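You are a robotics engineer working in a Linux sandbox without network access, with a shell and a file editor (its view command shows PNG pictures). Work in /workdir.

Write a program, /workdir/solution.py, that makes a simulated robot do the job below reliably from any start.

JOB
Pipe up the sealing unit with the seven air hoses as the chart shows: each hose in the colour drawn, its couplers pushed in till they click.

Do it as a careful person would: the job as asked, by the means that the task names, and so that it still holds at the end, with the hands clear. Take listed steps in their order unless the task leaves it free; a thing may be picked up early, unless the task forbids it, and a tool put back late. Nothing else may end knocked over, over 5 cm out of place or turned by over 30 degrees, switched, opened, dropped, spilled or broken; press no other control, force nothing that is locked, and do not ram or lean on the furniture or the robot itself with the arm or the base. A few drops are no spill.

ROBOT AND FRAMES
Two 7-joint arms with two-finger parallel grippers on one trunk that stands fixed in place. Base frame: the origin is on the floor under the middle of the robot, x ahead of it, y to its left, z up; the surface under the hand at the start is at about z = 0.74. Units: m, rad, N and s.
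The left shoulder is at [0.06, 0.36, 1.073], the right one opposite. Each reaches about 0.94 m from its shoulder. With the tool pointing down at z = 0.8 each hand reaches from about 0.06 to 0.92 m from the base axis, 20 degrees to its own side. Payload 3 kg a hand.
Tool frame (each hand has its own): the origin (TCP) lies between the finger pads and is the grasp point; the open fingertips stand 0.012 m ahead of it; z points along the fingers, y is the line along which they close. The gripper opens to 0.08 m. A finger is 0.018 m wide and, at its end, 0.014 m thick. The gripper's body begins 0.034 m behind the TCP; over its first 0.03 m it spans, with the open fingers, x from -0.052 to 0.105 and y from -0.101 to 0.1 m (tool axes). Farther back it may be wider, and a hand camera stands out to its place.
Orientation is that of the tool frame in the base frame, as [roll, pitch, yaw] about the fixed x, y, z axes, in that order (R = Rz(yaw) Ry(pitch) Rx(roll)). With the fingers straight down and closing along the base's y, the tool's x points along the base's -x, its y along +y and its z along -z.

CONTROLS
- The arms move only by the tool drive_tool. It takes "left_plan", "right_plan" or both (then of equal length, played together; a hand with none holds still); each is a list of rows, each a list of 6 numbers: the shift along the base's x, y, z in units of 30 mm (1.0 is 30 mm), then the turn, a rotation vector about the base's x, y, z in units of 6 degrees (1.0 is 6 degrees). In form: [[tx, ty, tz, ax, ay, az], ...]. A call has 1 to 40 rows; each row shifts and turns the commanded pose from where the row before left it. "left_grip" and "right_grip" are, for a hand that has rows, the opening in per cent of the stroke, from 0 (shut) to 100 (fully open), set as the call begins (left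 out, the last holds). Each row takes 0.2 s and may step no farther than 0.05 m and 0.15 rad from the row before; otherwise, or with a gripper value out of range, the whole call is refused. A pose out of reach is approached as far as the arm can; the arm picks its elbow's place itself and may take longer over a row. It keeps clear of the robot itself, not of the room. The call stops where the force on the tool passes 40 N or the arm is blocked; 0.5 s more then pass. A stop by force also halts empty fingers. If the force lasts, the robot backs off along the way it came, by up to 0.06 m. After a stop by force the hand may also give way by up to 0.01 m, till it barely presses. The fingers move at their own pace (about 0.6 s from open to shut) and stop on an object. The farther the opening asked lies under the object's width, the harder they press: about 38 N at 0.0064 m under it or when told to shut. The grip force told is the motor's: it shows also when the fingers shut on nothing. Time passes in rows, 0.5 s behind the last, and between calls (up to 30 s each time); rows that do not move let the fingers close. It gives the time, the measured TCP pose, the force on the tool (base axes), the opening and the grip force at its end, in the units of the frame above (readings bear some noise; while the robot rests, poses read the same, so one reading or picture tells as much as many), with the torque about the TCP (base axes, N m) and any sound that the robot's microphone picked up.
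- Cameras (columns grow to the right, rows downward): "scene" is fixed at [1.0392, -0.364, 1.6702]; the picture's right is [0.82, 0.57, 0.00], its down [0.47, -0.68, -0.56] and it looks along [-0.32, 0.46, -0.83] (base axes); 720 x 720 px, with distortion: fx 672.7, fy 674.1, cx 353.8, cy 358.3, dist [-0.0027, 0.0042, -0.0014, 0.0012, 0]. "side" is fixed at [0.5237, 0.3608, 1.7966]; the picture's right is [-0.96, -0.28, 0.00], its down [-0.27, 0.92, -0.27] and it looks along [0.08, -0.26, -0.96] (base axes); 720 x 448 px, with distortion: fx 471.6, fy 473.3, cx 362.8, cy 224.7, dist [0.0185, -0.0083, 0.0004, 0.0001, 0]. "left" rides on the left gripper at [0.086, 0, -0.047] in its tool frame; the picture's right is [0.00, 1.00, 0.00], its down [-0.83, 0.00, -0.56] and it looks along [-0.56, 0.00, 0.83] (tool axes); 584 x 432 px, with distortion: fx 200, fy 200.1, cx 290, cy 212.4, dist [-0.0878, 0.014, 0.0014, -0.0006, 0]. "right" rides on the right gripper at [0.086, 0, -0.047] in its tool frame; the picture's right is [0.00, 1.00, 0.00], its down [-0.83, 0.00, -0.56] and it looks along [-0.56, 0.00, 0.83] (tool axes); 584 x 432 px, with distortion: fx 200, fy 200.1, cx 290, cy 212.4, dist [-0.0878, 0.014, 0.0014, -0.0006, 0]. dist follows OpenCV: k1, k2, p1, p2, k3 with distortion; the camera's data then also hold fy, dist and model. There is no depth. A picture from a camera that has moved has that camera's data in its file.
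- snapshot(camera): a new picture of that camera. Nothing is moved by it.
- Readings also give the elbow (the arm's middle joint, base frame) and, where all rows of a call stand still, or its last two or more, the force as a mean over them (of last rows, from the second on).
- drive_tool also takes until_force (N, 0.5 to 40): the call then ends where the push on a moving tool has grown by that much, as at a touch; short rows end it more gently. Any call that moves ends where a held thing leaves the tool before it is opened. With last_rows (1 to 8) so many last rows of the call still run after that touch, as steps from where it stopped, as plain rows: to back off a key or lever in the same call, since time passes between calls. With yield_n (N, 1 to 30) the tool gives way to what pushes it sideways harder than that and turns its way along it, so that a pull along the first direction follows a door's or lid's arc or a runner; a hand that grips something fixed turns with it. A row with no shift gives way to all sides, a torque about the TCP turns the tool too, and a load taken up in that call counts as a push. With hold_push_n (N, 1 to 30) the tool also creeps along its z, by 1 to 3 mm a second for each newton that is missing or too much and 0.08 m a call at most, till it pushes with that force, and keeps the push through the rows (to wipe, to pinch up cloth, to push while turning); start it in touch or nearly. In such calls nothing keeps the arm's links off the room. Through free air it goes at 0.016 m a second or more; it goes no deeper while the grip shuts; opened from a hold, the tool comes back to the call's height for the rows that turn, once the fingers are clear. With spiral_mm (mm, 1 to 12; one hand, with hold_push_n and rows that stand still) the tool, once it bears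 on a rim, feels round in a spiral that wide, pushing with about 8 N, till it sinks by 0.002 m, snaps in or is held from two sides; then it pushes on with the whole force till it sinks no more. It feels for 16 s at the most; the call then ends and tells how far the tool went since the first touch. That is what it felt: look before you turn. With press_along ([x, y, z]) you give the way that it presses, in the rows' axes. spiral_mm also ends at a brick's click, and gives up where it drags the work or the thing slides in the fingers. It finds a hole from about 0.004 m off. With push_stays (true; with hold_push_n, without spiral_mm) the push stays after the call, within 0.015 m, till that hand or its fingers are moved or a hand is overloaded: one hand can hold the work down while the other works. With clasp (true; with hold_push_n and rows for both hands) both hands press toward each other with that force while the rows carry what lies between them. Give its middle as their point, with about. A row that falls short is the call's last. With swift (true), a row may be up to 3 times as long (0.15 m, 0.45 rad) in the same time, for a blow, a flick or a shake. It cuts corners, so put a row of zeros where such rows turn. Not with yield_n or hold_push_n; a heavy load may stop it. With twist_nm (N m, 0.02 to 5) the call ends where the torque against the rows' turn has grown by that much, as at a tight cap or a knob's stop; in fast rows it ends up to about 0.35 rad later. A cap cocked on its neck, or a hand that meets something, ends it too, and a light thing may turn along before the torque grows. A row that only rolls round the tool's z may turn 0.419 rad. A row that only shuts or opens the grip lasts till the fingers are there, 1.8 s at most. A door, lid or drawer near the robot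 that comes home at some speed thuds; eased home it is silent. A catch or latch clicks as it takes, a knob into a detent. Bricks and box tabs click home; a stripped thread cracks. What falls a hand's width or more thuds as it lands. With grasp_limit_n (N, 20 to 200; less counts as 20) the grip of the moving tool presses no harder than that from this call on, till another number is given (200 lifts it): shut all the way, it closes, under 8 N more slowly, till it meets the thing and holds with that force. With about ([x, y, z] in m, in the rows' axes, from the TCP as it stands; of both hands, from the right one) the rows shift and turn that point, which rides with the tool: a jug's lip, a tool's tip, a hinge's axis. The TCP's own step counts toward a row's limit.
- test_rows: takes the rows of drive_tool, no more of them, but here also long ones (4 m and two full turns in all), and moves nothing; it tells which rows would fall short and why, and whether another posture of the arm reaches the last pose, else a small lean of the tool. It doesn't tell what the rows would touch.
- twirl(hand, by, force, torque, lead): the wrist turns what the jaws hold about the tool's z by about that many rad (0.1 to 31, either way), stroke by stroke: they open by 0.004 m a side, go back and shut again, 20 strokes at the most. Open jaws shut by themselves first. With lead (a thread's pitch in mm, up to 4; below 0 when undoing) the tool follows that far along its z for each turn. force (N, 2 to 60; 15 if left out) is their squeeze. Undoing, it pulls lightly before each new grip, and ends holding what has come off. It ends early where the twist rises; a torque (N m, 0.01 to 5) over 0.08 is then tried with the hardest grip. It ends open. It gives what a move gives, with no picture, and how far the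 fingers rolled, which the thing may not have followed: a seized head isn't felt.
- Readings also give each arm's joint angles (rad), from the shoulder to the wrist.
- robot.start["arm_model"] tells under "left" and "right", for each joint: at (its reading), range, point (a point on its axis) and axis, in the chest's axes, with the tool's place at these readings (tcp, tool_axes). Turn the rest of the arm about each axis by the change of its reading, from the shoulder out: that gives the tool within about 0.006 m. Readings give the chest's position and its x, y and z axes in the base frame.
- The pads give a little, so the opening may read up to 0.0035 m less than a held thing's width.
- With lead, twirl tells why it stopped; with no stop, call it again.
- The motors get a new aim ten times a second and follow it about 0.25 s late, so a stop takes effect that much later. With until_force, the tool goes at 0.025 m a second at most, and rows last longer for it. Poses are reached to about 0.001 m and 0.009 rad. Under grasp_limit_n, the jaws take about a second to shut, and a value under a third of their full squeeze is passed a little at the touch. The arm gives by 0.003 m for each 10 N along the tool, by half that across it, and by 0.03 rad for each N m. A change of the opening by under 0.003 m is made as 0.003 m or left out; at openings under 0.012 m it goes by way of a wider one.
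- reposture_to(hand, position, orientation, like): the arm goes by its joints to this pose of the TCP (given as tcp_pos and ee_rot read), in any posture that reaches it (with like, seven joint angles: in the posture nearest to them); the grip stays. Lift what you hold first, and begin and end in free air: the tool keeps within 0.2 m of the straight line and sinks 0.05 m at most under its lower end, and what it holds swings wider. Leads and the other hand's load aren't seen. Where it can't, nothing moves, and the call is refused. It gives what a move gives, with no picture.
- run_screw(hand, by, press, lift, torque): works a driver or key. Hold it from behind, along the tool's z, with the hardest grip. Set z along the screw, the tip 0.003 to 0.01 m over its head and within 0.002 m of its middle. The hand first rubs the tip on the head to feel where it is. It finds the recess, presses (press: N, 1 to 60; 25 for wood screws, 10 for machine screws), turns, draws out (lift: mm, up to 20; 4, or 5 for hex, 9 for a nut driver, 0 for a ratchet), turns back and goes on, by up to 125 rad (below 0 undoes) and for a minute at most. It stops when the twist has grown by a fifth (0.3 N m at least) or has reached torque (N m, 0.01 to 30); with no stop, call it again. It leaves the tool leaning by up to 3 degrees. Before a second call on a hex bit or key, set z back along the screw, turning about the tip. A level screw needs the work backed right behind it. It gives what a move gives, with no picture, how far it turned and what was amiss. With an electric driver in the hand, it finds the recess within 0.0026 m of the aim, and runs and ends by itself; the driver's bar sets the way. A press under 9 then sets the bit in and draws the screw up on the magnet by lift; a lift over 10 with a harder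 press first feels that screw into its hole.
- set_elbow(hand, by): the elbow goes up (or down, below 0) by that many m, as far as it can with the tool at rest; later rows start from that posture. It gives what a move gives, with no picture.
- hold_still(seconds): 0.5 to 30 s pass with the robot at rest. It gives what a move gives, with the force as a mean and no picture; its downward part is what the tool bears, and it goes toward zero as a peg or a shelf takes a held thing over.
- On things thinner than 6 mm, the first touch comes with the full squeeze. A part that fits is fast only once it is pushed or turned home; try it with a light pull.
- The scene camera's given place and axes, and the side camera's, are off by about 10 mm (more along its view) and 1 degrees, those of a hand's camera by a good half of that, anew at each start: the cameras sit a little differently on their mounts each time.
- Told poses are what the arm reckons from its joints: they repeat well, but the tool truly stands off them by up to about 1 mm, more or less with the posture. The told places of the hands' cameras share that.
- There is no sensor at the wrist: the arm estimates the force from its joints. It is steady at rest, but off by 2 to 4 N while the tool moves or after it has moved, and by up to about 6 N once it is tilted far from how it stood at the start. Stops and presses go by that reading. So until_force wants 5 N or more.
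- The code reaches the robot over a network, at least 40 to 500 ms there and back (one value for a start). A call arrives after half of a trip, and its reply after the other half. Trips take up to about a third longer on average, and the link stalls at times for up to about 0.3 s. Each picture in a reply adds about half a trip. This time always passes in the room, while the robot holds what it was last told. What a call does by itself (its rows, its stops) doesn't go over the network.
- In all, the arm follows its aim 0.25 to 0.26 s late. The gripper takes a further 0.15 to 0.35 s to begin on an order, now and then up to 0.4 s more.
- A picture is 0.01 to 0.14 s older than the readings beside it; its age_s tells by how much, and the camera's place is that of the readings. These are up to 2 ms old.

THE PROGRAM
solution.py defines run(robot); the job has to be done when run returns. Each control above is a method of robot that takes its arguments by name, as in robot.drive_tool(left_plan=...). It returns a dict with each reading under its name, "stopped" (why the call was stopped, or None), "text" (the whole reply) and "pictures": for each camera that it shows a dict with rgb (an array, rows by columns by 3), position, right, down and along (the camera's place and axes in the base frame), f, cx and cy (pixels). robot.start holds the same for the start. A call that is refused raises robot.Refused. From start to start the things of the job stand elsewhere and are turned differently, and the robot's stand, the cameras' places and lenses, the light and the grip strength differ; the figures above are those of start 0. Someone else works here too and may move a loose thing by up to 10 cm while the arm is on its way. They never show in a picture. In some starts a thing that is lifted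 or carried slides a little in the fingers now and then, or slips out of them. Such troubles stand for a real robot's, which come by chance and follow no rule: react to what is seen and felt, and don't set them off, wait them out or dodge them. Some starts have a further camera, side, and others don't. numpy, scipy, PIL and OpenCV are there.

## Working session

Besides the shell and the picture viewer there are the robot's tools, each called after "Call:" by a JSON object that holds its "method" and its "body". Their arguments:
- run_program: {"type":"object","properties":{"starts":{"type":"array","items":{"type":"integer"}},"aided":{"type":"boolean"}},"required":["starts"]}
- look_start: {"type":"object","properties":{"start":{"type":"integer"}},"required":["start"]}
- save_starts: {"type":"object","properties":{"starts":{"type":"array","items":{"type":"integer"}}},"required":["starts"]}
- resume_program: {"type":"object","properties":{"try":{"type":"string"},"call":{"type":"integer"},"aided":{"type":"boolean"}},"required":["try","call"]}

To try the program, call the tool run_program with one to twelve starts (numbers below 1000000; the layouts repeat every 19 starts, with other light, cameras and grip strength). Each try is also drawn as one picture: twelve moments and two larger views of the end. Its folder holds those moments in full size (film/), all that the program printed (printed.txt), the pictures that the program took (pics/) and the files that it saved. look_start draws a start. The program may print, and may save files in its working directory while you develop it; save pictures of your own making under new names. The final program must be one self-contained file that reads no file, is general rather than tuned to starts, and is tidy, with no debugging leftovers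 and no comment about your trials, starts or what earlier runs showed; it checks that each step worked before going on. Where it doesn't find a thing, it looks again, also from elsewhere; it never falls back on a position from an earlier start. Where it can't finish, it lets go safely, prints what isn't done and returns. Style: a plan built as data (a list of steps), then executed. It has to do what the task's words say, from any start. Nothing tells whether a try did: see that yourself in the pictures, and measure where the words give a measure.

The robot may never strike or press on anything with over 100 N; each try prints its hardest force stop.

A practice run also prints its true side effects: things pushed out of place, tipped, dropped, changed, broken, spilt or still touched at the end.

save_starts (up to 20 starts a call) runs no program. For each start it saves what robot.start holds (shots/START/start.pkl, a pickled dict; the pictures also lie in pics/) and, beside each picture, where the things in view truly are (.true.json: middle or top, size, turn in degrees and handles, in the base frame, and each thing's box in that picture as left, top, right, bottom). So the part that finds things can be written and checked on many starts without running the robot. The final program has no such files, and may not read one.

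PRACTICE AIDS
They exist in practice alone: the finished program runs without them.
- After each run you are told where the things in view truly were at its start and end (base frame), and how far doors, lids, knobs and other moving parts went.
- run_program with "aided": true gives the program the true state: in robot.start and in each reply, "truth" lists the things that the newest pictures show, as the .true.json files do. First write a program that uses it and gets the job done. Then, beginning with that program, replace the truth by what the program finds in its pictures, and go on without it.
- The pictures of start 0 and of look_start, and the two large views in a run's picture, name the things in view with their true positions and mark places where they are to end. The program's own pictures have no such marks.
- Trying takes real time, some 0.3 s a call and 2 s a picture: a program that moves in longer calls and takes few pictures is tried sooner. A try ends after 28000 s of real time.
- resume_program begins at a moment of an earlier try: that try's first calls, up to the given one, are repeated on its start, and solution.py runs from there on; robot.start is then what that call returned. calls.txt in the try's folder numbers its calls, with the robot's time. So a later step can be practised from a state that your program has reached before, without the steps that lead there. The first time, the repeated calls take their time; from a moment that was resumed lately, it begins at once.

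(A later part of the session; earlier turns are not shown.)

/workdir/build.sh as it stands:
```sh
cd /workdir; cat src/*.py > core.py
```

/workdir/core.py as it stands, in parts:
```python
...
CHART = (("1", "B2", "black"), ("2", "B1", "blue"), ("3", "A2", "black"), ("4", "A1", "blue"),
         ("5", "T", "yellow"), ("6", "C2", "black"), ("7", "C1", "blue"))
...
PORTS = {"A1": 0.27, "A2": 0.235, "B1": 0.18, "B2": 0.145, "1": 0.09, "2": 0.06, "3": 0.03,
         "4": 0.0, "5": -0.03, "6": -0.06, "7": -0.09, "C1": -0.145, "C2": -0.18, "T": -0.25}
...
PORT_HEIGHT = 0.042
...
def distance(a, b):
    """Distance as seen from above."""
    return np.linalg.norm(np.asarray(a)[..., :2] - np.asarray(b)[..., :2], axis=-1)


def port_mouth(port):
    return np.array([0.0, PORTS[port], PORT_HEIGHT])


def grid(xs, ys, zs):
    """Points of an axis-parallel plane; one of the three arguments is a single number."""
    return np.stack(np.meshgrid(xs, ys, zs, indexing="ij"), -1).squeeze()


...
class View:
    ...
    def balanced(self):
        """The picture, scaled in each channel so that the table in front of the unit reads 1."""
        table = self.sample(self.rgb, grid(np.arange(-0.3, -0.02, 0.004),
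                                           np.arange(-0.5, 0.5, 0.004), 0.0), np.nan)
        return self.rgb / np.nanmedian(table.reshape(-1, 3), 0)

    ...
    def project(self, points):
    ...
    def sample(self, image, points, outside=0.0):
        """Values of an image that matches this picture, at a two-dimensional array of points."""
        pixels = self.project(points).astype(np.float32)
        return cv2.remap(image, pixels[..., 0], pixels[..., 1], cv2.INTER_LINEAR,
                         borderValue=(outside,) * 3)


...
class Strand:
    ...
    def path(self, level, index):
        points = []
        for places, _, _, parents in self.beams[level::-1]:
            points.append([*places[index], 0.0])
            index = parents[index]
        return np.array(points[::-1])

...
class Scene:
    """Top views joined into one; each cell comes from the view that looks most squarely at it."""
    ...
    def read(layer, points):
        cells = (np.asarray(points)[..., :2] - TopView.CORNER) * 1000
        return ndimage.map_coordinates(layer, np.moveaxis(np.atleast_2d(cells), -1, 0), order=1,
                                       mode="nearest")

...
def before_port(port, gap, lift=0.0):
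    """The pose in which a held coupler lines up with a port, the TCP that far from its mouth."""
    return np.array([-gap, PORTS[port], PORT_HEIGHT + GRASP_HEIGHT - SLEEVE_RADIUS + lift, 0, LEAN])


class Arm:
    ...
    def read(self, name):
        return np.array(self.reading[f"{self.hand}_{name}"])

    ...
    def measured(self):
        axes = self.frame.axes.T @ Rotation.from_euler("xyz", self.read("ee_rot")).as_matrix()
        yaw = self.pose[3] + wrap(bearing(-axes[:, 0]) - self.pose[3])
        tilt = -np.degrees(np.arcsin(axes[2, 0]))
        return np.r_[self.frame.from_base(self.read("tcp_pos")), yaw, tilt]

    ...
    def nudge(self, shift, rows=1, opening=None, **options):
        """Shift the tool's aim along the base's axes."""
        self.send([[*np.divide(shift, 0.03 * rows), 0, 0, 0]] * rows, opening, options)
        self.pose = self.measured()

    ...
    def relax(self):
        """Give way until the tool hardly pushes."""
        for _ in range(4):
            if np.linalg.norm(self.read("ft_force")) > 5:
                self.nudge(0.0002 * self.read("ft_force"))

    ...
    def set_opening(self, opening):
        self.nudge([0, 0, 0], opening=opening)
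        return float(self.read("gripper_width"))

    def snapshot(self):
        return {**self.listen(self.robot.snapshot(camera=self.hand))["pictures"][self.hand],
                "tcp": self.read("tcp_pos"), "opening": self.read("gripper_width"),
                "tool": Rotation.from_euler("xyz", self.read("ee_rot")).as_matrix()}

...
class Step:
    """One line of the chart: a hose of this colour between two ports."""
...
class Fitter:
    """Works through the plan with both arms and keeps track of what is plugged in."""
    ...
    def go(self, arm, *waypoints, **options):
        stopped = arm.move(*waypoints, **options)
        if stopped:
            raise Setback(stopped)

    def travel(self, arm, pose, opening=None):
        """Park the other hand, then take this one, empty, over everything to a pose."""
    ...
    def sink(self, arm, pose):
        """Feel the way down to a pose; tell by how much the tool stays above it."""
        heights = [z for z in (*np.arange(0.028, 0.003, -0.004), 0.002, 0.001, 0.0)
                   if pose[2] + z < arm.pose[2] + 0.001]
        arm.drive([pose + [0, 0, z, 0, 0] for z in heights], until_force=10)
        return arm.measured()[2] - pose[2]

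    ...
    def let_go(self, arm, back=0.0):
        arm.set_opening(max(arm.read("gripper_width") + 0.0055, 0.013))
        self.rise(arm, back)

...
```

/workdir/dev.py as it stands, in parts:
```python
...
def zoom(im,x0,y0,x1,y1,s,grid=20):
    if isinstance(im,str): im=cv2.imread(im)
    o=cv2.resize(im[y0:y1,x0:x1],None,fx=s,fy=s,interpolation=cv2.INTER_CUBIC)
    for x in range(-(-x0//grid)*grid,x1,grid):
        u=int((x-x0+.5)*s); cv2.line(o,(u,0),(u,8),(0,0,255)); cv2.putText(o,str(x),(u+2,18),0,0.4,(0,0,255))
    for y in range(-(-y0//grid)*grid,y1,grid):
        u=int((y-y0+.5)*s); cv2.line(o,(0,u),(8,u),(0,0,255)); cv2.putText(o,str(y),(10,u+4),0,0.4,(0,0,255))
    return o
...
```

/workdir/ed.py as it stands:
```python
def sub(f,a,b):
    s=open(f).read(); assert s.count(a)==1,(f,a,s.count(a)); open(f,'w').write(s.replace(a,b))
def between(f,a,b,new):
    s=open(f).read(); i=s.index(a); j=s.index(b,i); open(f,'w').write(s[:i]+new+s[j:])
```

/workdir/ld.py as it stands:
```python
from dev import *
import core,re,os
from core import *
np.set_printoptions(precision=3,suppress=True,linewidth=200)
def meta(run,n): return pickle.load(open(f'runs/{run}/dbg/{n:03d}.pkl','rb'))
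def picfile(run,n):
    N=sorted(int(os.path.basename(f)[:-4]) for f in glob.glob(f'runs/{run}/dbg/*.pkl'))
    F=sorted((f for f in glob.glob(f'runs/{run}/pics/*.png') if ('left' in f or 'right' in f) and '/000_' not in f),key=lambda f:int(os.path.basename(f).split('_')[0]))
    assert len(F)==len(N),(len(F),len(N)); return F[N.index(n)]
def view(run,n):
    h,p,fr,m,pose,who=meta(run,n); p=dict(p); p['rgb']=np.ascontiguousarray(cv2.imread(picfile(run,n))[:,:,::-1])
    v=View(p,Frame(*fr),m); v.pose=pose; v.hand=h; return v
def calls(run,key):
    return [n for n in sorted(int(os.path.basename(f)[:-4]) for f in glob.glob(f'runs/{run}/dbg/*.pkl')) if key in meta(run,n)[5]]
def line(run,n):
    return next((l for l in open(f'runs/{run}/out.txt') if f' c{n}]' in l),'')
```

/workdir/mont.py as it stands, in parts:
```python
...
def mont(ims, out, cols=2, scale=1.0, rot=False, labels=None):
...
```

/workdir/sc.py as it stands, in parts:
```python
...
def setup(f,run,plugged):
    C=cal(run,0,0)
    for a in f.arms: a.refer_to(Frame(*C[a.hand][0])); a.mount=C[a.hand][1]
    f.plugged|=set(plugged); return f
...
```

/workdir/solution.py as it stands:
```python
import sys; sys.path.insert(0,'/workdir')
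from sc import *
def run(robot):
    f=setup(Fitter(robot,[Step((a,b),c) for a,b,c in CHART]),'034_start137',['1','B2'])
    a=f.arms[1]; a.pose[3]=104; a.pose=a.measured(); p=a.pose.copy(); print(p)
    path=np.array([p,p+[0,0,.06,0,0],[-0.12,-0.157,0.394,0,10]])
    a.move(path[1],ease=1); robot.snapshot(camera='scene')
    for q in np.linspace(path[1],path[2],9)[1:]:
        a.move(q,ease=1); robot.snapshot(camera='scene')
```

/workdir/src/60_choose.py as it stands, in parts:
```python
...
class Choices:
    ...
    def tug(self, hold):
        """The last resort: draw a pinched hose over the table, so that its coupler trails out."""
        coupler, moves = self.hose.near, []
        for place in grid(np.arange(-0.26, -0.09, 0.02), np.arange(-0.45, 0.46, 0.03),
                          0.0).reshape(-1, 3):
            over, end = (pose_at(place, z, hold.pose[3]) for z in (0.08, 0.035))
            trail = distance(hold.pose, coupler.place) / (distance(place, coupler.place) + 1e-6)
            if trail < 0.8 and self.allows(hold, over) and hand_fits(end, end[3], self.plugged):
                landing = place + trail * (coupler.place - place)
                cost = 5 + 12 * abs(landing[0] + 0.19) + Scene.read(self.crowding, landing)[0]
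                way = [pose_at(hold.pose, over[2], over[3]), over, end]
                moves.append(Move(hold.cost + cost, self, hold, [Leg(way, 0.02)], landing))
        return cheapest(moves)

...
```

View /workdir/v/a.png

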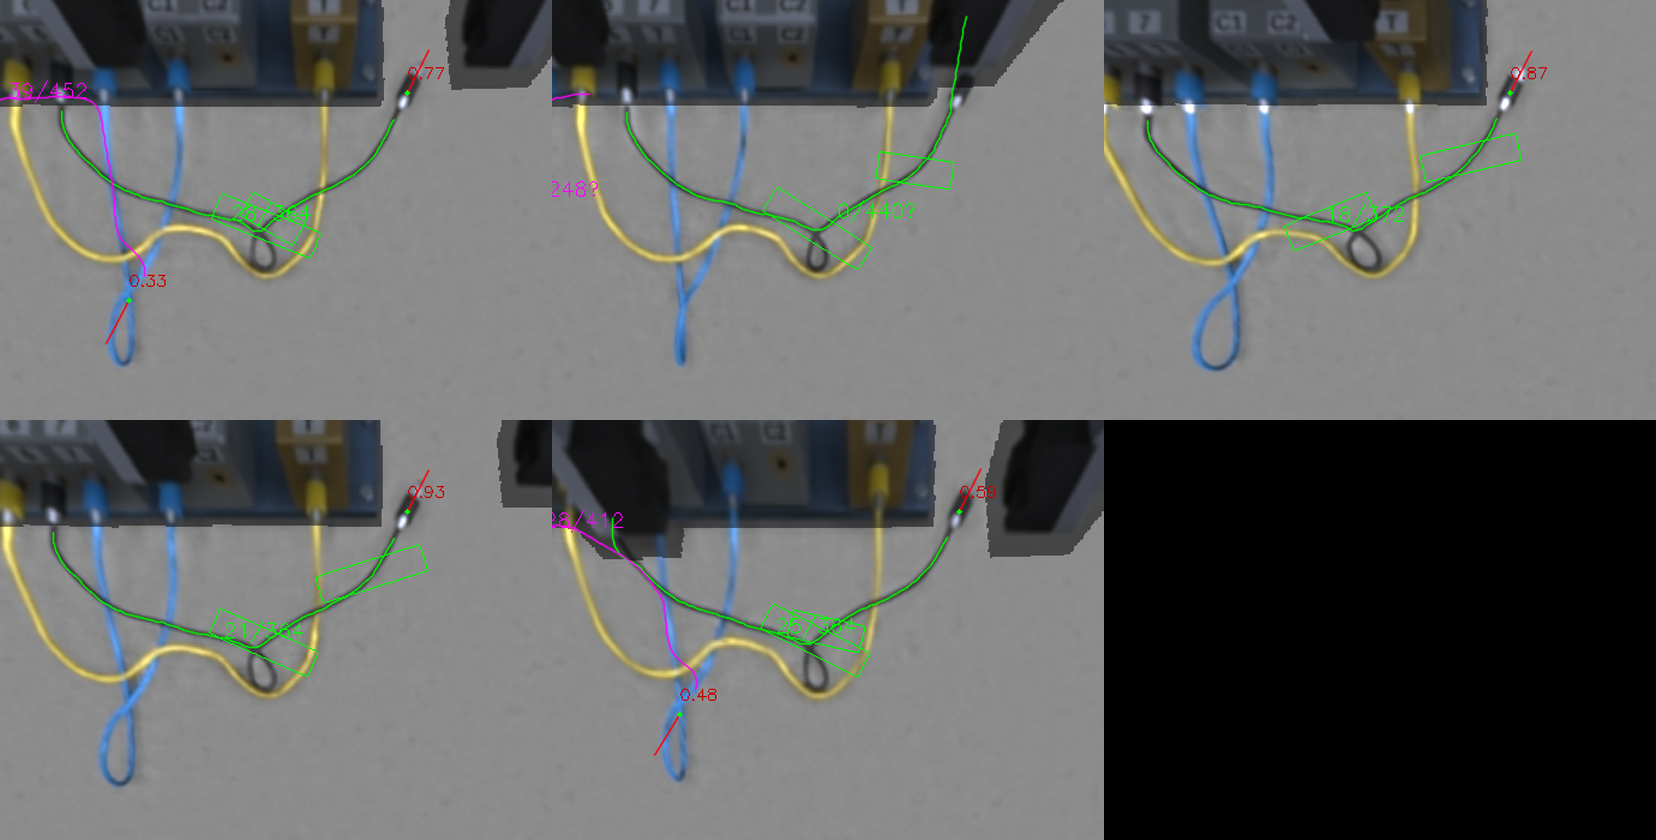

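```bash
cd /workdir && python3 - <<'E'
from ed import *
sub('src/60_choose.py','''                cost = 5 + 12 * abs(landing[0] + 0.19) + Scene.read(self.crowding, landing)[0]
''','''                cost = (5 + 12 * abs(landing[0] + 0.19) + 3 * distance(place, hold.pose)
                        + Scene.read(self.crowding, landing)[0])
''')
E
sh build.sh; cat > sol_res.py <<'E'
import sys; sys.path.insert(0,'/workdir')
import devrun, sc
def hook(core,st,P):
    core.Fitter.find_unit=lambda f: sc.setup(f,'034_start143',set(core.PORTS)-{'C2'})
    e0=core.Fitter.execute
    def execute(f): f.plan[5].landing=-0.33; e0(f)
    core.Fitter.execute=execute; st['until']=1300
    #X
def run(robot): devrun.run(robot,hook)
E
cp sol_res.py solution.py; cat lg.sh
```

```text
awk -v a=$2 -v b=$3 'match($0,/c[0-9]+\]/){n=substr($0,RSTART+1,RLENGTH-2)+0; if(n>=a&&n<=b)print}' runs/$1/out.txt | sed -E 's/  */ /g; s/\[ /[/g; s/ \]/]/g; s/([0-9]\.[0-9]{3})[0-9]/\1/g; s/^\[[0-9]+s c/[/' | if [ -z "$4" ]; then sed -E 's/err \[[^]]*\] //; s/Ey .* q \[[^]]*\]//'; else sed -E 's/F \[[^]]*\] w \S+ \S+//'; fi | cut -c1-210; echo
```

Call:
{"method": "resume_program", "body": {"try": "034_start143", "call": 301}}

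```text
start 143: the program ran to its end; ended at 1009 s after 71 calls; force stops 2, the hardest at 40 N; side effects: none; picture: runs/037_start143/film.png
truly, at the start (base frame, m): black air hose middle [0.446, 0.367, 0.742]; black coupler middle [0.477, 0.244, 0.747], turned -156.0 degrees; black coupler middle [0.518, 0.263, 0.747], turned -156.0 degrees; blue air hose middle [0.524, -0.322, 0.744]; blue coupler middle [0.468, -0.209, 0.747], turned 36.0 degrees; blue coupler middle [0.509, -0.196, 0.747], turned 10.0 degrees; black air hose middle [0.569, 0.247, 0.744]; black coupler middle [0.602, 0.124, 0.747], turned -158.0 degrees; black coupler middle [0.644, 0.144, 0.747], turned -157.0 degrees; blue air hose middle [0.554, 0.361, 0.743]; blue coupler middle [0.577, 0.237, 0.747], turned 33.0 degrees; blue coupler middle [0.619, 0.254, 0.747], turned -176.0 degrees; yellow air hose middle [0.549, -0.1, 0.743]; yellow coupler middle [0.604, 0.013, 0.747], turned 134.0 degrees; yellow coupler middle [0.642, -0.011, 0.747], turned 138.0 degrees; black air hose middle [0.56, -0.209, 0.743]
truly, at the end (base frame, m): black air hose middle [0.638, 0.14, 0.765]; black coupler middle [0.747, 0.235, 0.781], turned -88.0 degrees; black coupler middle [0.748, 0.031, 0.782], turned -89.0 degrees; blue air hose middle [0.648, 0.138, 0.766]; blue coupler middle [0.748, 0.001, 0.782], turned 101.0 degrees; blue coupler middle [0.748, 0.27, 0.782], turned -92.0 degrees; black air hose middle [0.628, 0.122, 0.766]; black coupler middle [0.748, 0.145, 0.782], turned -94.0 degrees; black coupler middle [0.746, 0.091, 0.782], turned 87.0 degrees; blue air hose middle [0.63, 0.128, 0.765]; blue coupler middle [0.748, 0.18, 0.782], turned 91.0 degrees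; blue coupler middle [0.747, 0.061, 0.781], turned 108.0 degrees; yellow air hose middle [0.652, -0.146, 0.761]; yellow coupler middle [0.748, -0.25, 0.782], turned -89.0 degrees; yellow coupler middle [0.747, -0.029, 0.782], turned -103.0 degrees; black air hose middle [0.633, -0.123, 0.767]
plugged 14
```

```bash
cd /workdir; R=$(ls -d runs/0* | tail -1); sed -E 's/err .* F /F /; s/Ey .*\]//' $R/out.txt | cut -c1-170 | head -90
```

```text
[842s c1]    . r 3 [ -0.1351  -0.2374   0.2208  -0.0183 -12.0894] F [-0.2  0.7  1.1] w 0.0797 0.0  
[842s c2] MOVE l black shift 1 cost 8.24 hold 0.74 38 [ -0.115  -0.198 -36.381] -> [-0.082 -0.199]
[849s c3]    . r 8 [-0.1998 -0.4998  0.2698  0.2109 -0.1719] F [0.  1.8 0.7] w 0.0797 0.1  
[854s c4]    . l 18 [ -0.1155  -0.1974   0.1145 -36.2769   9.9122] F [ 1.4 -0.6  1. ] w 0.0137 0.1  
[856s c6]    . l 4 [ -0.1194  -0.2041   0.042  -36.4488  10.1986] F [-0.6 -1.2 -0.3] w 0.0137 0.0  
[859s c7]    . l 10 [ -0.118   -0.2039   0.017  -36.5634   9.9122] F [-0.4 -1.4  6.5] w 0.0137 0.3  
[860s c8]    . l 1 [ -0.1188  -0.2047   0.0169 -36.5634   9.7976] F [ 1.1 -1.   6.8] w 0.0034 41.0  
[864s c9]    . l 16 [ -0.1798  -0.0593   0.0316 -36.2196  10.3132] F [ 0.8 -1.1  1.5] w 0.0034 40.9  
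[865s c10]    . l 1 [ -0.1798  -0.0594   0.0316 -36.2196  10.3132] F [ 0.8 -1.1  1.6] w 0.0133 0.0  
[866s c11]    . l 5 [ -0.1797  -0.0589   0.1245 -36.2196  10.3132] F [ 0.9 -2.   1.4] w 0.0133 0.1  
[870s c12]    . l 15 [-0.2003  0.4995  0.2711  0.0019 -0.1719] F [-0.9 -2.4 -0.3] w 0.0133 0.0  
[873s c13]    . r 10 [ -0.1348  -0.1503   0.2202  -0.2581 -11.8602] F [ 0.  -0.2 -0.2] w 0.0797 0.1  
[873s c14] MOVE r black C2 1 cost 0.20 hold 0.19 None [ -0.167  -0.122 -76.5  ] -> [-0.167 -0.122]
[883s c15]    . r 13 [ -0.1611  -0.1517   0.1151 -76.5761  10.1986] F [-0.3 -0.7  0.1] w 0.0241 0.1  
[883s c16] trying again: the hose does not lie as it seemed to
[888s c17]    . r 13 [ -0.1357  -0.0399   0.2198   0.5547 -12.204 ] F [-1.6  0.7 -0.4] w 0.0798 0.0  
[888s c18] trying again: the free end of the black hose from 6 to C2 is not in sight
[894s c19]    . r 6 [ -0.0887  -0.2207   0.2201  -0.3727 -15.9855] F [-0.9  1.3  0. ] w 0.0798 0.0  
[894s c20] MOVE r black shift 1 cost 1.56 hold 0.24 16 [-0.178 -0.034 87.75 ] -> [-0.2  -0.27]
[906s c21]    . r 15 [-0.1767 -0.0043  0.1152 87.8161 10.1986] F [-1.1 -0.3  0.7] w 0.0137 0.1  
[911s c23]    . r 5 [-0.1774 -0.0348  0.041  87.7588  9.7976] F [-1.4  0.1 -0.2] w 0.0137 0.1  
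[913s c24]    . r 10 [-0.1768 -0.0343  0.0148 87.6442  9.8549] F [-3.1  0.   2.1] w 0.0136 0.0  
[914s c25]    . r 1 [-0.1767 -0.0344  0.0148 87.6442  9.8549] F [-2.4  0.   2.5] w 0.0 32.0  
[914s c25] trying again: the fingers closed to 0.0 mm
[915s c26]    . r 1 [-0.1769 -0.0347  0.0149 87.6442  9.7976] F [-2.9 -0.1 -0.2] w 0.0079 0.0  stopped in row 1 (right hand): the force on the tool passed its limit at 40
[917s c27]    . r 5 [-0.1772 -0.0348  0.1253 87.6442  9.9122] F [-0.7  0.  -1. ] w 0.0082 0.1  
[921s c28]    . r 15 [ -0.0898   0.0195   0.2197   0.1536 -16.1001] F [-0.7  0.3  0.2] w 0.08 0.2  
[921s c29] MOVE r black C2 1 cost 0.52 hold 0.46 None [ -0.233  -0.15  -77.25 ] -> [-0.233 -0.15 ]
[928s c30]    . r 13 [ -0.2264  -0.1784   0.1151 -77.149   10.0841] F [-0.6  0.8  0.4] w 0.0258 0.0  
[929s c31]    . r REP [ -0.2262  -0.1789   0.1146 -77.0345  10.1414] F [-1.6  0.9 -0.2] w 0.0258 0.0  
[931s c33]    . r 5 [ -0.2324  -0.1503   0.043  -77.7793  10.1414] F [-1.   0.5 -1.4] w 0.0258 0.0  
[934s c34]    . r 10 [ -0.2328  -0.1505   0.0149 -77.6647   9.6257] F [-0.9  0.2  1.1] w 0.0258 0.2  
[935s c35]    . r 1 [ -0.2328  -0.1505   0.0149 -77.6647   9.6257] F [-0.4  0.2  0.3] w 0.0131 40.7  
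[939s c36]    . r 17 [-0.0603 -0.1799  0.0893 -0.2581 10.1986] F [-1.6  1.  -0.4] w 0.013 40.4  
[941s c37]    . r 5 [-0.0344 -0.1799  0.0498  0.2682 12.204 ] F [-0.9  0.  -0.4] w 0.013 41.3  
[950s c38]    . r 4 [-0.017  -0.1806  0.0479 -0.6592 12.0894] F [-3.9 -0.2  0.6] w 0.0131 40.9  | heard: snap | stopped in row 4 (right hand): it sank and bears again, or
[950s c38] black hose from 6 to C2: clicked into port C2
[951s c39]    . r 1 [-0.017  -0.1807  0.047  -0.6592 12.0894] F [-2.1  0.8  0.4] w 0.0191 0.1  
[952s c40]    . r 4 [-0.0315 -0.1805  0.1252 -0.8311 12.0894] F [-1.6  0.4 -1.2] w 0.0191 0.1  
[954s c41]    . r 6 [ -0.1353  -0.1702   0.2206   0.039  -11.6883] F [-1.4 -0.7 -0.7] w 0.08 0.0  
[956s c43]    . r 6 [ -0.1343  -0.0001   0.2193  -0.0756 -12.4332] F [ 0.3  1.2 -0.2] w 0.08 0.0  
[960s c45]    . r 13 [-0.2005 -0.5003  0.2695  0.2682  0.0573] F [-1.4 -0.2 -1.3] w 0.08 0.0  
[962s c46]    . l 9 [ -0.1347   0.1797   0.22     0.1165 -11.9175] F [ 0.1 -0.2  0.9] w 0.0796 0.0  
[962s c47] INSPECT {'C2'}
[962s c47] FEEL C2
[965s c48]    . l 9 [-0.2     0.5001  0.2698 -0.4097 -0.2292] F [ 0.5 -1.3  0.1] w 0.0796 0.0  
[967s c49]    . r 11 [-0.041  -0.1793  0.1155 -0.2581  9.9695] F [-1.3  0.5 -0.2] w 0.0168 0.2  
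[969s c50]    . r 3 [-0.0389 -0.1802  0.074   0.2682 10.0841] F [-1.4  0.4  1.5] w 0.0168 0.0  
[971s c51]    . r 9 [-0.0405 -0.1806  0.0491 -0.2581 10.0841] F [-2.2  0.2  1.2] w 0.0168 0.0  
[972s c52]    . r 1 [-0.0404 -0.1809  0.0492 -0.3727 10.0841] F [-2.1 -0.6  1.4] w 0.0059 41.1  
[976s c53]    . r 18 [-0.0404 -0.18    0.0481 -0.2581  9.2819] F [-7.1 -0.1  2.6] w 0.0059 40.8  stopped in row 14 (right hand): the force on the tool changed by as much 
[978s c54]    . r 1 [-0.0404 -0.1801  0.0481 -0.2581  9.3965] F [-1.9  0.5  1. ] w 0.013 0.0  
[979s c55]    . r 4 [-0.0544 -0.1803  0.1265 -0.2581 10.0841] F [-1.8  0.7  0.1] w 0.013 0.0  
[981s c56]    . r 5 [ -0.1347  -0.1702   0.2197   0.039  -11.8029] F [-0.4  0.9 -0.1] w 0.0796 0.0  
[982s c58]    . r 6 [ -0.1354   0.0002   0.22     0.039  -12.204 ] F [-0.1  0.9  1.3] w 0.0796 0.1  
[986s c60]    . r 13 [-0.1995 -0.4993  0.2696  0.1536  0.2292] F [-2.2 -0.9 -1.5] w 0.0796 0.1  
[989s c61]    . l 9 [ -0.1346   0.1795   0.2203   0.0019 -11.9175] F [ 0.  -1.7  0.3] w 0.0796 0.0  
[989s c62] INSPECT {'C2'}
[989s c62] FEEL C2
[992s c63]    . l 9 [-0.2003  0.5006  0.2697 -0.1806 -0.2865] F [ 3.  -2.   0.8] w 0.0796 0.0  
[995s c64]    . r 11 [-0.0401 -0.1811  0.1151 -0.0862  9.683 ] F [-0.5  2.1 -1.3] w 0.0168 0.0  
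[996s c65]    . r 3 [-0.0408 -0.1797  0.0742 -0.1435 10.1986] F [-1.6  0.9 -0.6] w 0.0168 0.1  
[999s c66]    . r 9 [-0.0403 -0.1803  0.0496 -0.0289  9.7976] F [-2.2  0.  -0.5] w 0.0168 0.0  
[1000s c67]    . r 1 [-0.0403 -0.1801  0.0497 -0.0289  9.7976] F [-2.   0.4 -0.4] w 0.0061 40.9  
[1003s c68]    . r 18 [-0.0402 -0.18    0.0487 -0.0183  9.11  ] F [-5.9 -1.1  0. ] w 0.0061 41.1  stopped in row 14 (right hand): the force on the tool changed by as much
[1005s c69]    . r 1 [-0.0402 -0.1799  0.0488 -0.1435  9.11  ] F [-2.2 -0.4 -0.6] w 0.0131 0.0  
[1006s c70]    . r 4 [-0.0543 -0.1805  0.1258 -0.1435  9.7976] F [-1.4  0.6 -1.3] w 0.0131 0.1  
[1009s c71]    . r 10 [-0.2001 -0.4995  0.2695  0.3828  0.0573] F [-0.8  0.9  0.1] w 0.0131 0.1  
[1009s c71] END 14 cpu 36.03
```

```bash
cd /workdir && python3 - <<'E'
from ld import *
run='037_start143'
ims=[cv2.imread(f)[:, 380:1000] for f in sorted(glob.glob(f'runs/{run}/dbg/*_scene.jpg'))]
F=sorted(glob.glob(f'runs/{run}/pics/*t.png')); N=sorted(int(os.path.basename(f)[:-4]) for f in glob.glob(f'runs/{run}/dbg/*.pkl')); F=F[-len(N):]
ims+=[cv2.rotate(cv2.imread(F[N.index(n)]),cv2.ROTATE_180) for n in (16,22,42,44)]
mont(ims,'v/a.png',3,0.9)
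E
```

```text
(no output)
```

View /workdir/v/a.png

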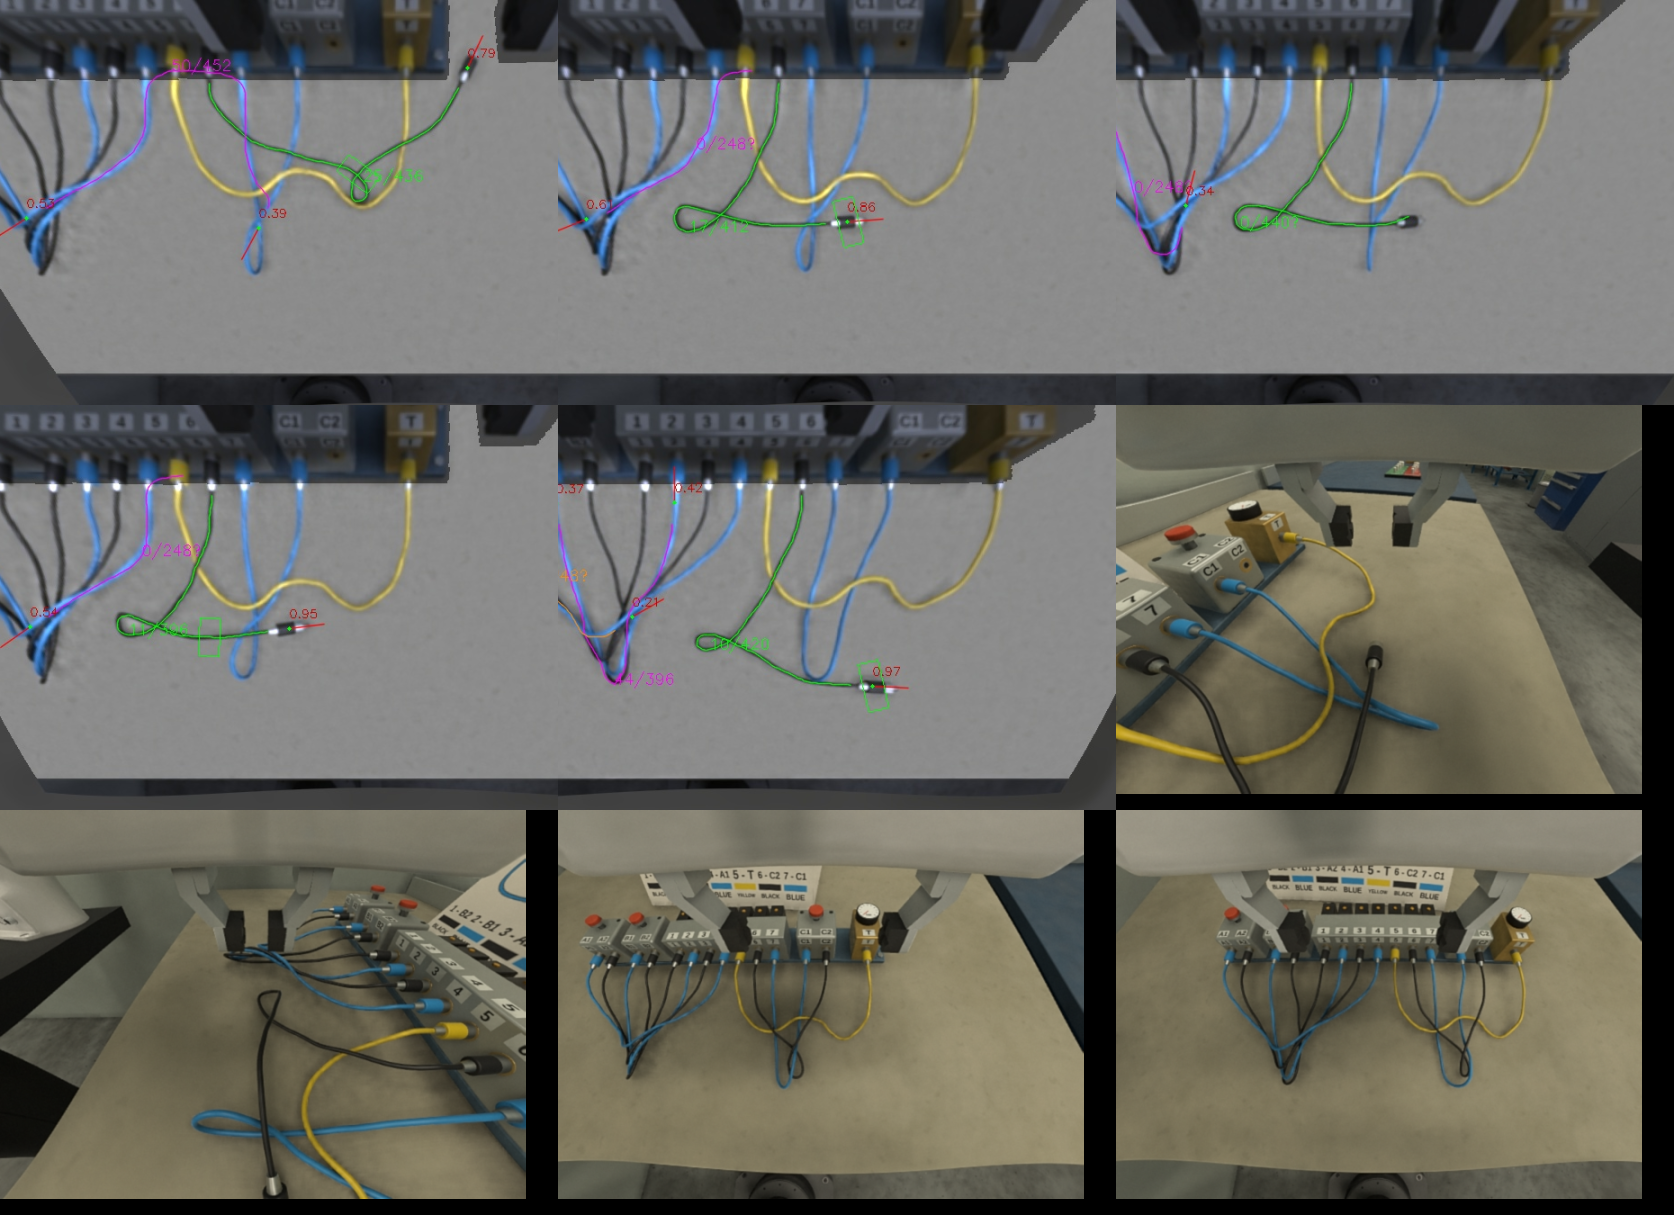

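```bash
cd /workdir && grep -B2 "passed its limit" runs/0[23]*/out.txt | sed -E 's/err .* F /F /; s/Ey .*\]//; s/  */ /g' | cut -c1-230 | tail -30; python3 - <<'E'
from ld import *
run='037_start143'
F=sorted(glob.glob(f'runs/{run}/pics/*t.png')); N=sorted(int(os.path.basename(f)[:-4]) for f in glob.glob(f'runs/{run}/dbg/*.pkl')); F=F[-len(N):]
import ld; ld.picfile=lambda r,n:F[N.index(n)]
v=view(run,42)
for port in ('6','7','C1','C2','T'):
    xs = np.arange(-0.06, 0.0, 0.0005)
    strip = grid(xs, PORTS[port] + np.linspace(-0.001, 0.001, 3), PORT_HEIGHT)
    light = ndimage.uniform_filter1d(v.sample(v.balanced().min(2), strip).mean(1), 15)
    contrast = light[16:-16] - (light[:-32] + light[32:]) / 2
    print(port,-xs[16 + contrast.argmax()],contrast.max())
u=v.project(port_mouth('C2')).astype(int)
cv2.imwrite('v/b.png',cv2.rotate(zoom(F[N.index(42)],u[0]-70,u[1]-45,u[0]+90,u[1]+20,6),cv2.ROTATE_180))
E
```

```text
runs/032_start101/out.txt-[3030s c777] . r 6 [-0.1328 -0.5337 0.1155 23.7191 10.0841] F [-0.9 -1.2 -0.7] w 0.0184 0.0 
runs/032_start101/out.txt-[3037s c779] . r 5 [-0.1634 -0.5402 0.0415 23.6618 10.1986] F [-0.9 -1.3 -0.4] w 0.0184 0.0 
runs/032_start101/out.txt:[3039s c780] . r 10 [-0.1637 -0.5384 0.0196 23.6618 9.7976] F [ 0.5 -1.9 -2.3] w 0.0184 0.0 stopped in row 8 (right hand): the force on the tool passed its limit at 40 N (the readings are from after the s
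--
runs/032_start107/out.txt-[884s c319] . r 4 [-0.0102 -0.0292 0.0448 -0.0093 7.7922] F [-23.2 -5.8 13.1] w 0.0133 29.5 
runs/032_start107/out.txt-[885s c320] . r 4 [-0.0102 -0.0292 0.0448 -0.0093 7.7922] F [-25.3 -6.2 19.8] w 0.0133 29.6 
runs/032_start107/out.txt:[887s c321] . r 4 [-0.0103 -0.0292 0.0448 -0.0666 7.9068] F [-4.1 -1.7 2.6] w 0.0133 29.3 stopped in row 4 (right hand): the force on the tool passed its limit at 41 N (the readings are from after the sto
--
runs/032_start107/out.txt-[962s c345] . r 4 [-0.0095 -0.0289 0.0599 1.5377 1.6043] F [-26.6 -4.3 7.7] w 0.0134 29.3 
runs/032_start107/out.txt-[963s c346] . r 4 [-0.0095 -0.0285 0.0589 1.4804 1.7762] F [-25.6 -4. 12.6] w 0.0134 29.0 
runs/032_start107/out.txt:[965s c347] . r 4 [-0.0095 -0.0283 0.0578 1.3658 1.8908] F [-6.2 -1.5 0.3] w 0.0134 29.0 stopped in row 3 (right hand): the force on the tool passed its limit at 40 N (the readings are from after the stop
--
runs/032_start107/out.txt-[968s c349] . r 4 [-0.0094 -0.0282 0.0577 1.1366 1.7762] F [-27.5 -6.6 20.2] w 0.0134 28.9 
runs/032_start107/out.txt-[970s c350] . r 4 [-0.0093 -0.0281 0.0574 1.0793 2.1199] F [-27. -6.4 26.7] w 0.0134 29.3 
runs/032_start107/out.txt:[971s c351] . r 4 [-0.0093 -0.028 0.0573 0.8501 2.0054] F [-6.1 -2.4 1.2] w 0.0134 29.3 stopped in row 3 (right hand): the force on the tool passed its limit at 43 N (the readings are from after the stop)
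--
runs/032_start107/out.txt-[1062s c380] . r 4 [-0.0101 -0.0291 0.0569 -0.8221 5.5004] F [-24. -6.2 17.4] w 0.0134 29.4 
runs/032_start107/out.txt-[1064s c381] . r 4 [-0.0101 -0.029 0.0568 -0.8221 5.7296] F [-27.7 -8.4 24.9] w 0.0133 28.7 
runs/032_start107/out.txt:[1065s c382] . r 4 [-0.0105 -0.0294 0.0578 -0.8221 5.615 ] F [-7.6 -2.6 5.1] w 0.0133 29.2 stopped in row 2 (right hand): the force on the tool passed its limit at 41 N (the readings are from after the st
runs/032_start107/out.txt-[1066s c383] . r 4 [-0.0098 -0.029 0.0573 -0.6502 5.0993] F [-28.2 -7.8 17. ] w 0.0133 29.0 
runs/032_start107/out.txt-[1068s c384] . r 4 [-0.0098 -0.029 0.0572 -0.5356 5.3858] F [-27.8 -7.9 23.3] w 0.0133 28.9 
runs/032_start107/out.txt:[1070s c385] . r 4 [-0.0103 -0.0293 0.0578 -0.5356 5.5004] F [-5.6 -2.2 3. ] w 0.0133 28.9 stopped in row 4 (right hand): the force on the tool passed its limit at 42 N (the readings are from after the st
--
runs/032_start112/out.txt-[337s c124] . l 6 [-0.2234 0.3913 0.1151 3.9617 10.0841] F [-0.8 0.5 0.4] w 0.0168 0.1 
runs/032_start112/out.txt-[342s c126] . l 5 [-0.2527 0.39 0.0417 4.42 10.0841] F [ 0.1 -0.9 0.8] w 0.0168 0.1 
runs/032_start112/out.txt:[345s c127] . l 10 [-0.2527 0.3902 0.014 3.9617 9.9122] F [0.6 0. 1. ] w 0.0168 0.0 stopped in row 10 (left hand): the force on the tool passed its limit at 40 N (the readings are from after the stop); th
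--
runs/037_start143/out.txt-[914s c25] . r 1 [-0.1767 -0.0344 0.0148 87.6442 9.8549] F [-2.4 0. 2.5] w 0.0 32.0 
runs/037_start143/out.txt-[914s c25] trying again: the fingers closed to 0.0 mm
runs/037_start143/out.txt:[915s c26] . r 1 [-0.1769 -0.0347 0.0149 87.6442 9.7976] F [-2.9 -0.1 -0.2] w 0.0079 0.0 stopped in row 1 (right hand): the force on the tool passed its limit at 40 N (the readings are from after the stop
6 0.02799999999999997 0.7286853
7 0.02799999999999997 0.35660827
C1 0.02849999999999997 0.47890764
C2 0.03049999999999997 0.769797
T 0.02899999999999997 0.35824877
```

View /workdir/v/b.png

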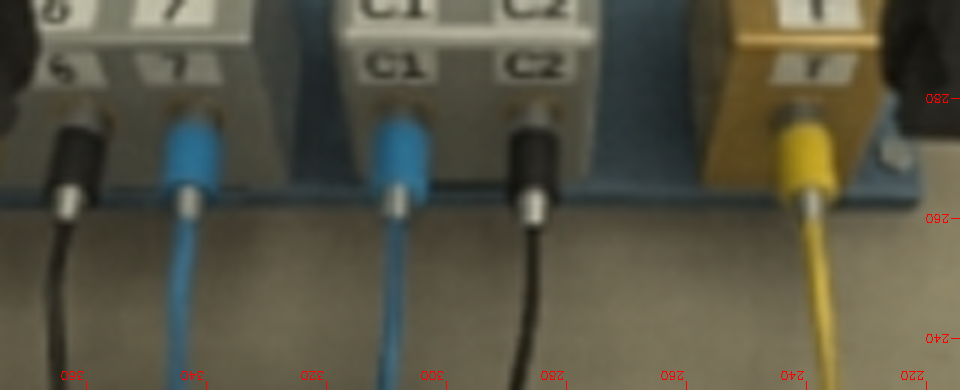

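```bash
cd /workdir && tail -2 runs/037_start143/calls.txt; cat > solution.py <<'E'
def run(robot):
    r=robot.snapshot(camera='scene')
    for t in r['truth']:
        if 'coupler' in str(t): print({k:v for k,v in t.items() if 'box' not in k and 'size' not in k})
E
```

```text
371 1006.2 s drive_tool
372 1009.0 s drive_tool
```

Call:
{"method": "resume_program", "body": {"try": "037_start143", "call": 372, "aided": true}}

```text
start 143: the program ran to its end; ended at 1009 s after 1 calls; force stops 1, the hardest at 40 N; side effects: none; picture: runs/038_start143/film.png
truly, at the start (base frame, m): black air hose middle [0.446, 0.367, 0.742]; black coupler middle [0.477, 0.244, 0.747], turned -156.0 degrees; black coupler middle [0.518, 0.263, 0.747], turned -156.0 degrees; blue air hose middle [0.524, -0.322, 0.744]; blue coupler middle [0.468, -0.209, 0.747], turned 36.0 degrees; blue coupler middle [0.509, -0.196, 0.747], turned 10.0 degrees; black air hose middle [0.569, 0.247, 0.744]; black coupler middle [0.602, 0.124, 0.747], turned -158.0 degrees; black coupler middle [0.644, 0.144, 0.747], turned -157.0 degrees; blue air hose middle [0.554, 0.361, 0.743]; blue coupler middle [0.577, 0.237, 0.747], turned 33.0 degrees; blue coupler middle [0.619, 0.254, 0.747], turned -176.0 degrees; yellow air hose middle [0.549, -0.1, 0.743]; yellow coupler middle [0.604, 0.013, 0.747], turned 134.0 degrees; yellow coupler middle [0.642, -0.011, 0.747], turned 138.0 degrees; black air hose middle [0.56, -0.209, 0.743]
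truly, at the end (base frame, m): black air hose middle [0.638, 0.14, 0.765]; black coupler middle [0.747, 0.235, 0.781], turned -88.0 degrees; black coupler middle [0.748, 0.031, 0.782], turned -89.0 degrees; blue air hose middle [0.648, 0.138, 0.766]; blue coupler middle [0.748, 0.001, 0.782], turned 101.0 degrees; blue coupler middle [0.748, 0.27, 0.782], turned -92.0 degrees; black air hose middle [0.628, 0.122, 0.766]; black coupler middle [0.748, 0.145, 0.782], turned -94.0 degrees; black coupler middle [0.746, 0.091, 0.782], turned 87.0 degrees; blue air hose middle [0.63, 0.128, 0.765]; blue coupler middle [0.748, 0.18, 0.782], turned 91.0 degrees; blue coupler middle [0.747, 0.061, 0.781], turned 108.0 degrees; yellow air hose middle [0.652, -0.146, 0.761]; yellow coupler middle [0.748, -0.25, 0.782], turned -89.0 degrees; yellow coupler middle [0.747, -0.029, 0.782], turned -103.0 degrees; black air hose middle [0.633, -0.123, 0.767]
{'name': 'black coupler', 'centre': [0.747, 0.235, 0.781], 'yaw': -88.0, 'tilt': 92, 'foot_top_z': [0.771, 0.792]}
{'name': 'black coupler', 'centre': [0.748, 0.031, 0.782], 'yaw': -89.0, 'tilt': 89, 'foot_top_z': [0.774, 0.791]}
{'name': 'blue coupler', 'centre': [0.748, 0.001, 0.782], 'yaw': 101.0, 'tilt': 89, 'foot_top_z': [0.775, 0.79]}
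{'name': 'blue coupler', 'centre': [0.748, 0.27, 0.782], 'yaw': -92.0, 'tilt': 90, 'foot_top_z': [0.774, 0.79]}
{'name': 'black coupler', 'centre': [0.748, 0.145, 0.782], 'yaw': -94.0, 'tilt': 91, 'foot_top_z': [0.773, 0.79]}
{'name': 'black coupler', 'centre': [0.746, 0.091, 0.782], 'yaw': 87.0, 'tilt': 89, 'foot_top_z': [0.772, 0.792]}
{'name': 'blue coupler', 'centre': [0.748, 0.18, 0.782], 'yaw': 91.0, 'tilt': 90, 'foot_top_z': [0.773, 0.791]}
{'name': 'blue coupler', 'centre': [0.747, 0.061, 0.781], 'yaw': 108.0, 'tilt': 92, 'foot_top_z': [0.773, 0.79]}
{'name': 'yellow coupler', 'centre': [0.748, -0.25, 0.782], 'yaw': -89.0, 'tilt': 90, 'foot_top_z': [0.774, 0.79]}
{'name': 'yellow coupler', 'centre': [0.747, -0.029, 0.782], 'yaw': -103.0, 'tilt': 89, 'foot_top_z': [0.774, 0.79]}
```

```bash
cd /workdir && cat > solution.py <<'E'
import sys; sys.path.insert(0,'/workdir')
from sc import *
def run(robot):
    f=setup(Fitter(robot,[Step((a,b),c) for a,b,c in CHART]),'034_start143',PORTS)
    a=f.arms[1]
    def T(tag):
        t=[x['centre'] for x in robot.snapshot(camera='right')['truth'] if 'coupler' in x['name'] and abs(x['centre'][1]-.09)<.01]
        print(tag,a.measured()[:3]*1000,a.read('ft_force'),f.sounds,t)
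    for port in ('1','C2','C1'):
        f.travel(a,before_port(port,0.04,0.066),0.017); f.go(a,before_port(port,0.04,0.024),ease=2); f.sink(a,before_port(port,0.04)); a.set_opening(0); T(port)
        for k in range(2): a.nudge([-0.001,0,0]); T('pull')
        a.nudge([0.002,0,0])
        for k in range(2): a.nudge([0.0022,0,0]); T('push')
        a.relax(); f.let_go(a,0.015); T('off')
E
```

```text
(no output)
```

Call:
{"method": "resume_program", "body": {"try": "037_start143", "call": 372, "aided": true}}

```text
start 143: the program ran to its end; ended at 1055 s after 55 calls; force stops 0; side effects: none; picture: runs/039_start143/film.png
truly, at the start (base frame, m): black air hose middle [0.446, 0.367, 0.742]; black coupler middle [0.477, 0.244, 0.747], turned -156.0 degrees; black coupler middle [0.518, 0.263, 0.747], turned -156.0 degrees; blue air hose middle [0.524, -0.322, 0.744]; blue coupler middle [0.468, -0.209, 0.747], turned 36.0 degrees; blue coupler middle [0.509, -0.196, 0.747], turned 10.0 degrees; black air hose middle [0.569, 0.247, 0.744]; black coupler middle [0.602, 0.124, 0.747], turned -158.0 degrees; black coupler middle [0.644, 0.144, 0.747], turned -157.0 degrees; blue air hose middle [0.554, 0.361, 0.743]; blue coupler middle [0.577, 0.237, 0.747], turned 33.0 degrees; blue coupler middle [0.619, 0.254, 0.747], turned -176.0 degrees; yellow air hose middle [0.549, -0.1, 0.743]; yellow coupler middle [0.604, 0.013, 0.747], turned 134.0 degrees; yellow coupler middle [0.642, -0.011, 0.747], turned 138.0 degrees; black air hose middle [0.56, -0.209, 0.743]
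truly, at the end (base frame, m): black air hose middle [0.638, 0.14, 0.765]; black coupler middle [0.747, 0.235, 0.781], turned -88.0 degrees; black coupler middle [0.748, 0.031, 0.782], turned -89.0 degrees; blue air hose middle [0.648, 0.138, 0.766]; blue coupler middle [0.748, 0.001, 0.782], turned 101.0 degrees; blue coupler middle [0.748, 0.27, 0.782], turned -92.0 degrees; black air hose middle [0.628, 0.122, 0.766]; black coupler middle [0.748, 0.145, 0.782], turned -94.0 degrees; black coupler middle [0.747, 0.091, 0.782], turned 88.0 degrees; blue air hose middle [0.631, 0.129, 0.765]; blue coupler middle [0.748, 0.18, 0.782], turned 90.0 degrees; blue coupler middle [0.747, 0.061, 0.781], turned 107.0 degrees; yellow air hose middle [0.652, -0.145, 0.761]; yellow coupler middle [0.748, -0.25, 0.782], turned -89.0 degrees; yellow coupler middle [0.747, -0.029, 0.782], turned -103.0 degrees; black air hose middle [0.633, -0.123, 0.767]
1 [-40.663  89.756  49.029] [-0.8  0.9  0.5] set() [[0.746, 0.091, 0.782]]
pull [-40.664  89.356  49.029] [1.7 1.9 0.2] set() [[0.746, 0.091, 0.782]]
pull [-40.764  89.357  49.029] [3.2 1.8 0.2] set() [[0.746, 0.091, 0.782]]
push [-40.663  89.956  48.629] [-8.1 -1.3  2. ] set() [[0.746, 0.091, 0.782]]
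push [-39.163  90.155  48.529] [-10.3  -1.6   1.2] set() [[0.747, 0.091, 0.782]]
off [-52.863  89.468 124.529] [-0.4  0.  -0.7] set() [[0.747, 0.091, 0.782]]
C2 [ -40.109 -179.844   50.029] [-0.9  1.7  0.7] set() [[0.747, 0.091, 0.782]]
pull [ -40.209 -179.844   50.229] [2.6 1.4 0.4] set() [[0.747, 0.091, 0.782]]
pull [ -40.309 -180.044   50.229] [4.7 2.2 0.5] set() [[0.747, 0.091, 0.782]]
push [ -39.909 -179.844   49.229] [-6.9  0.6  2.8] set() [[0.747, 0.091, 0.782]]
push [ -39.809 -179.744   48.929] [-13.9  -0.4   4.4] set() [[0.747, 0.091, 0.782]]
off [ -55.309 -180.13   124.729] [-0.5  1.3 -1. ] set() [[0.747, 0.091, 0.782]]
C1 [ -39.978 -145.344   50.329] [-0.4 -0.1  0. ] set() [[0.747, 0.091, 0.782]]
pull [ -39.978 -145.344   50.329] [-0.4 -0.1  0. ] set() [[0.747, 0.091, 0.782]]
pull [ -39.978 -145.344   50.429] [ 3.8 -0.1  0. ] set() [[0.747, 0.091, 0.782]]
push [ -39.977 -145.144   50.329] [-7.6 -1.2  1.4] set() [[0.747, 0.091, 0.782]]
push [ -39.877 -145.144   49.929] [-14.4  -2.5   3.1] set() [[0.747, 0.091, 0.782]]
off [ -53.077 -145.132  124.829] [-0.4  0.  -0.9] set() [[0.747, 0.091, 0.782]]
```

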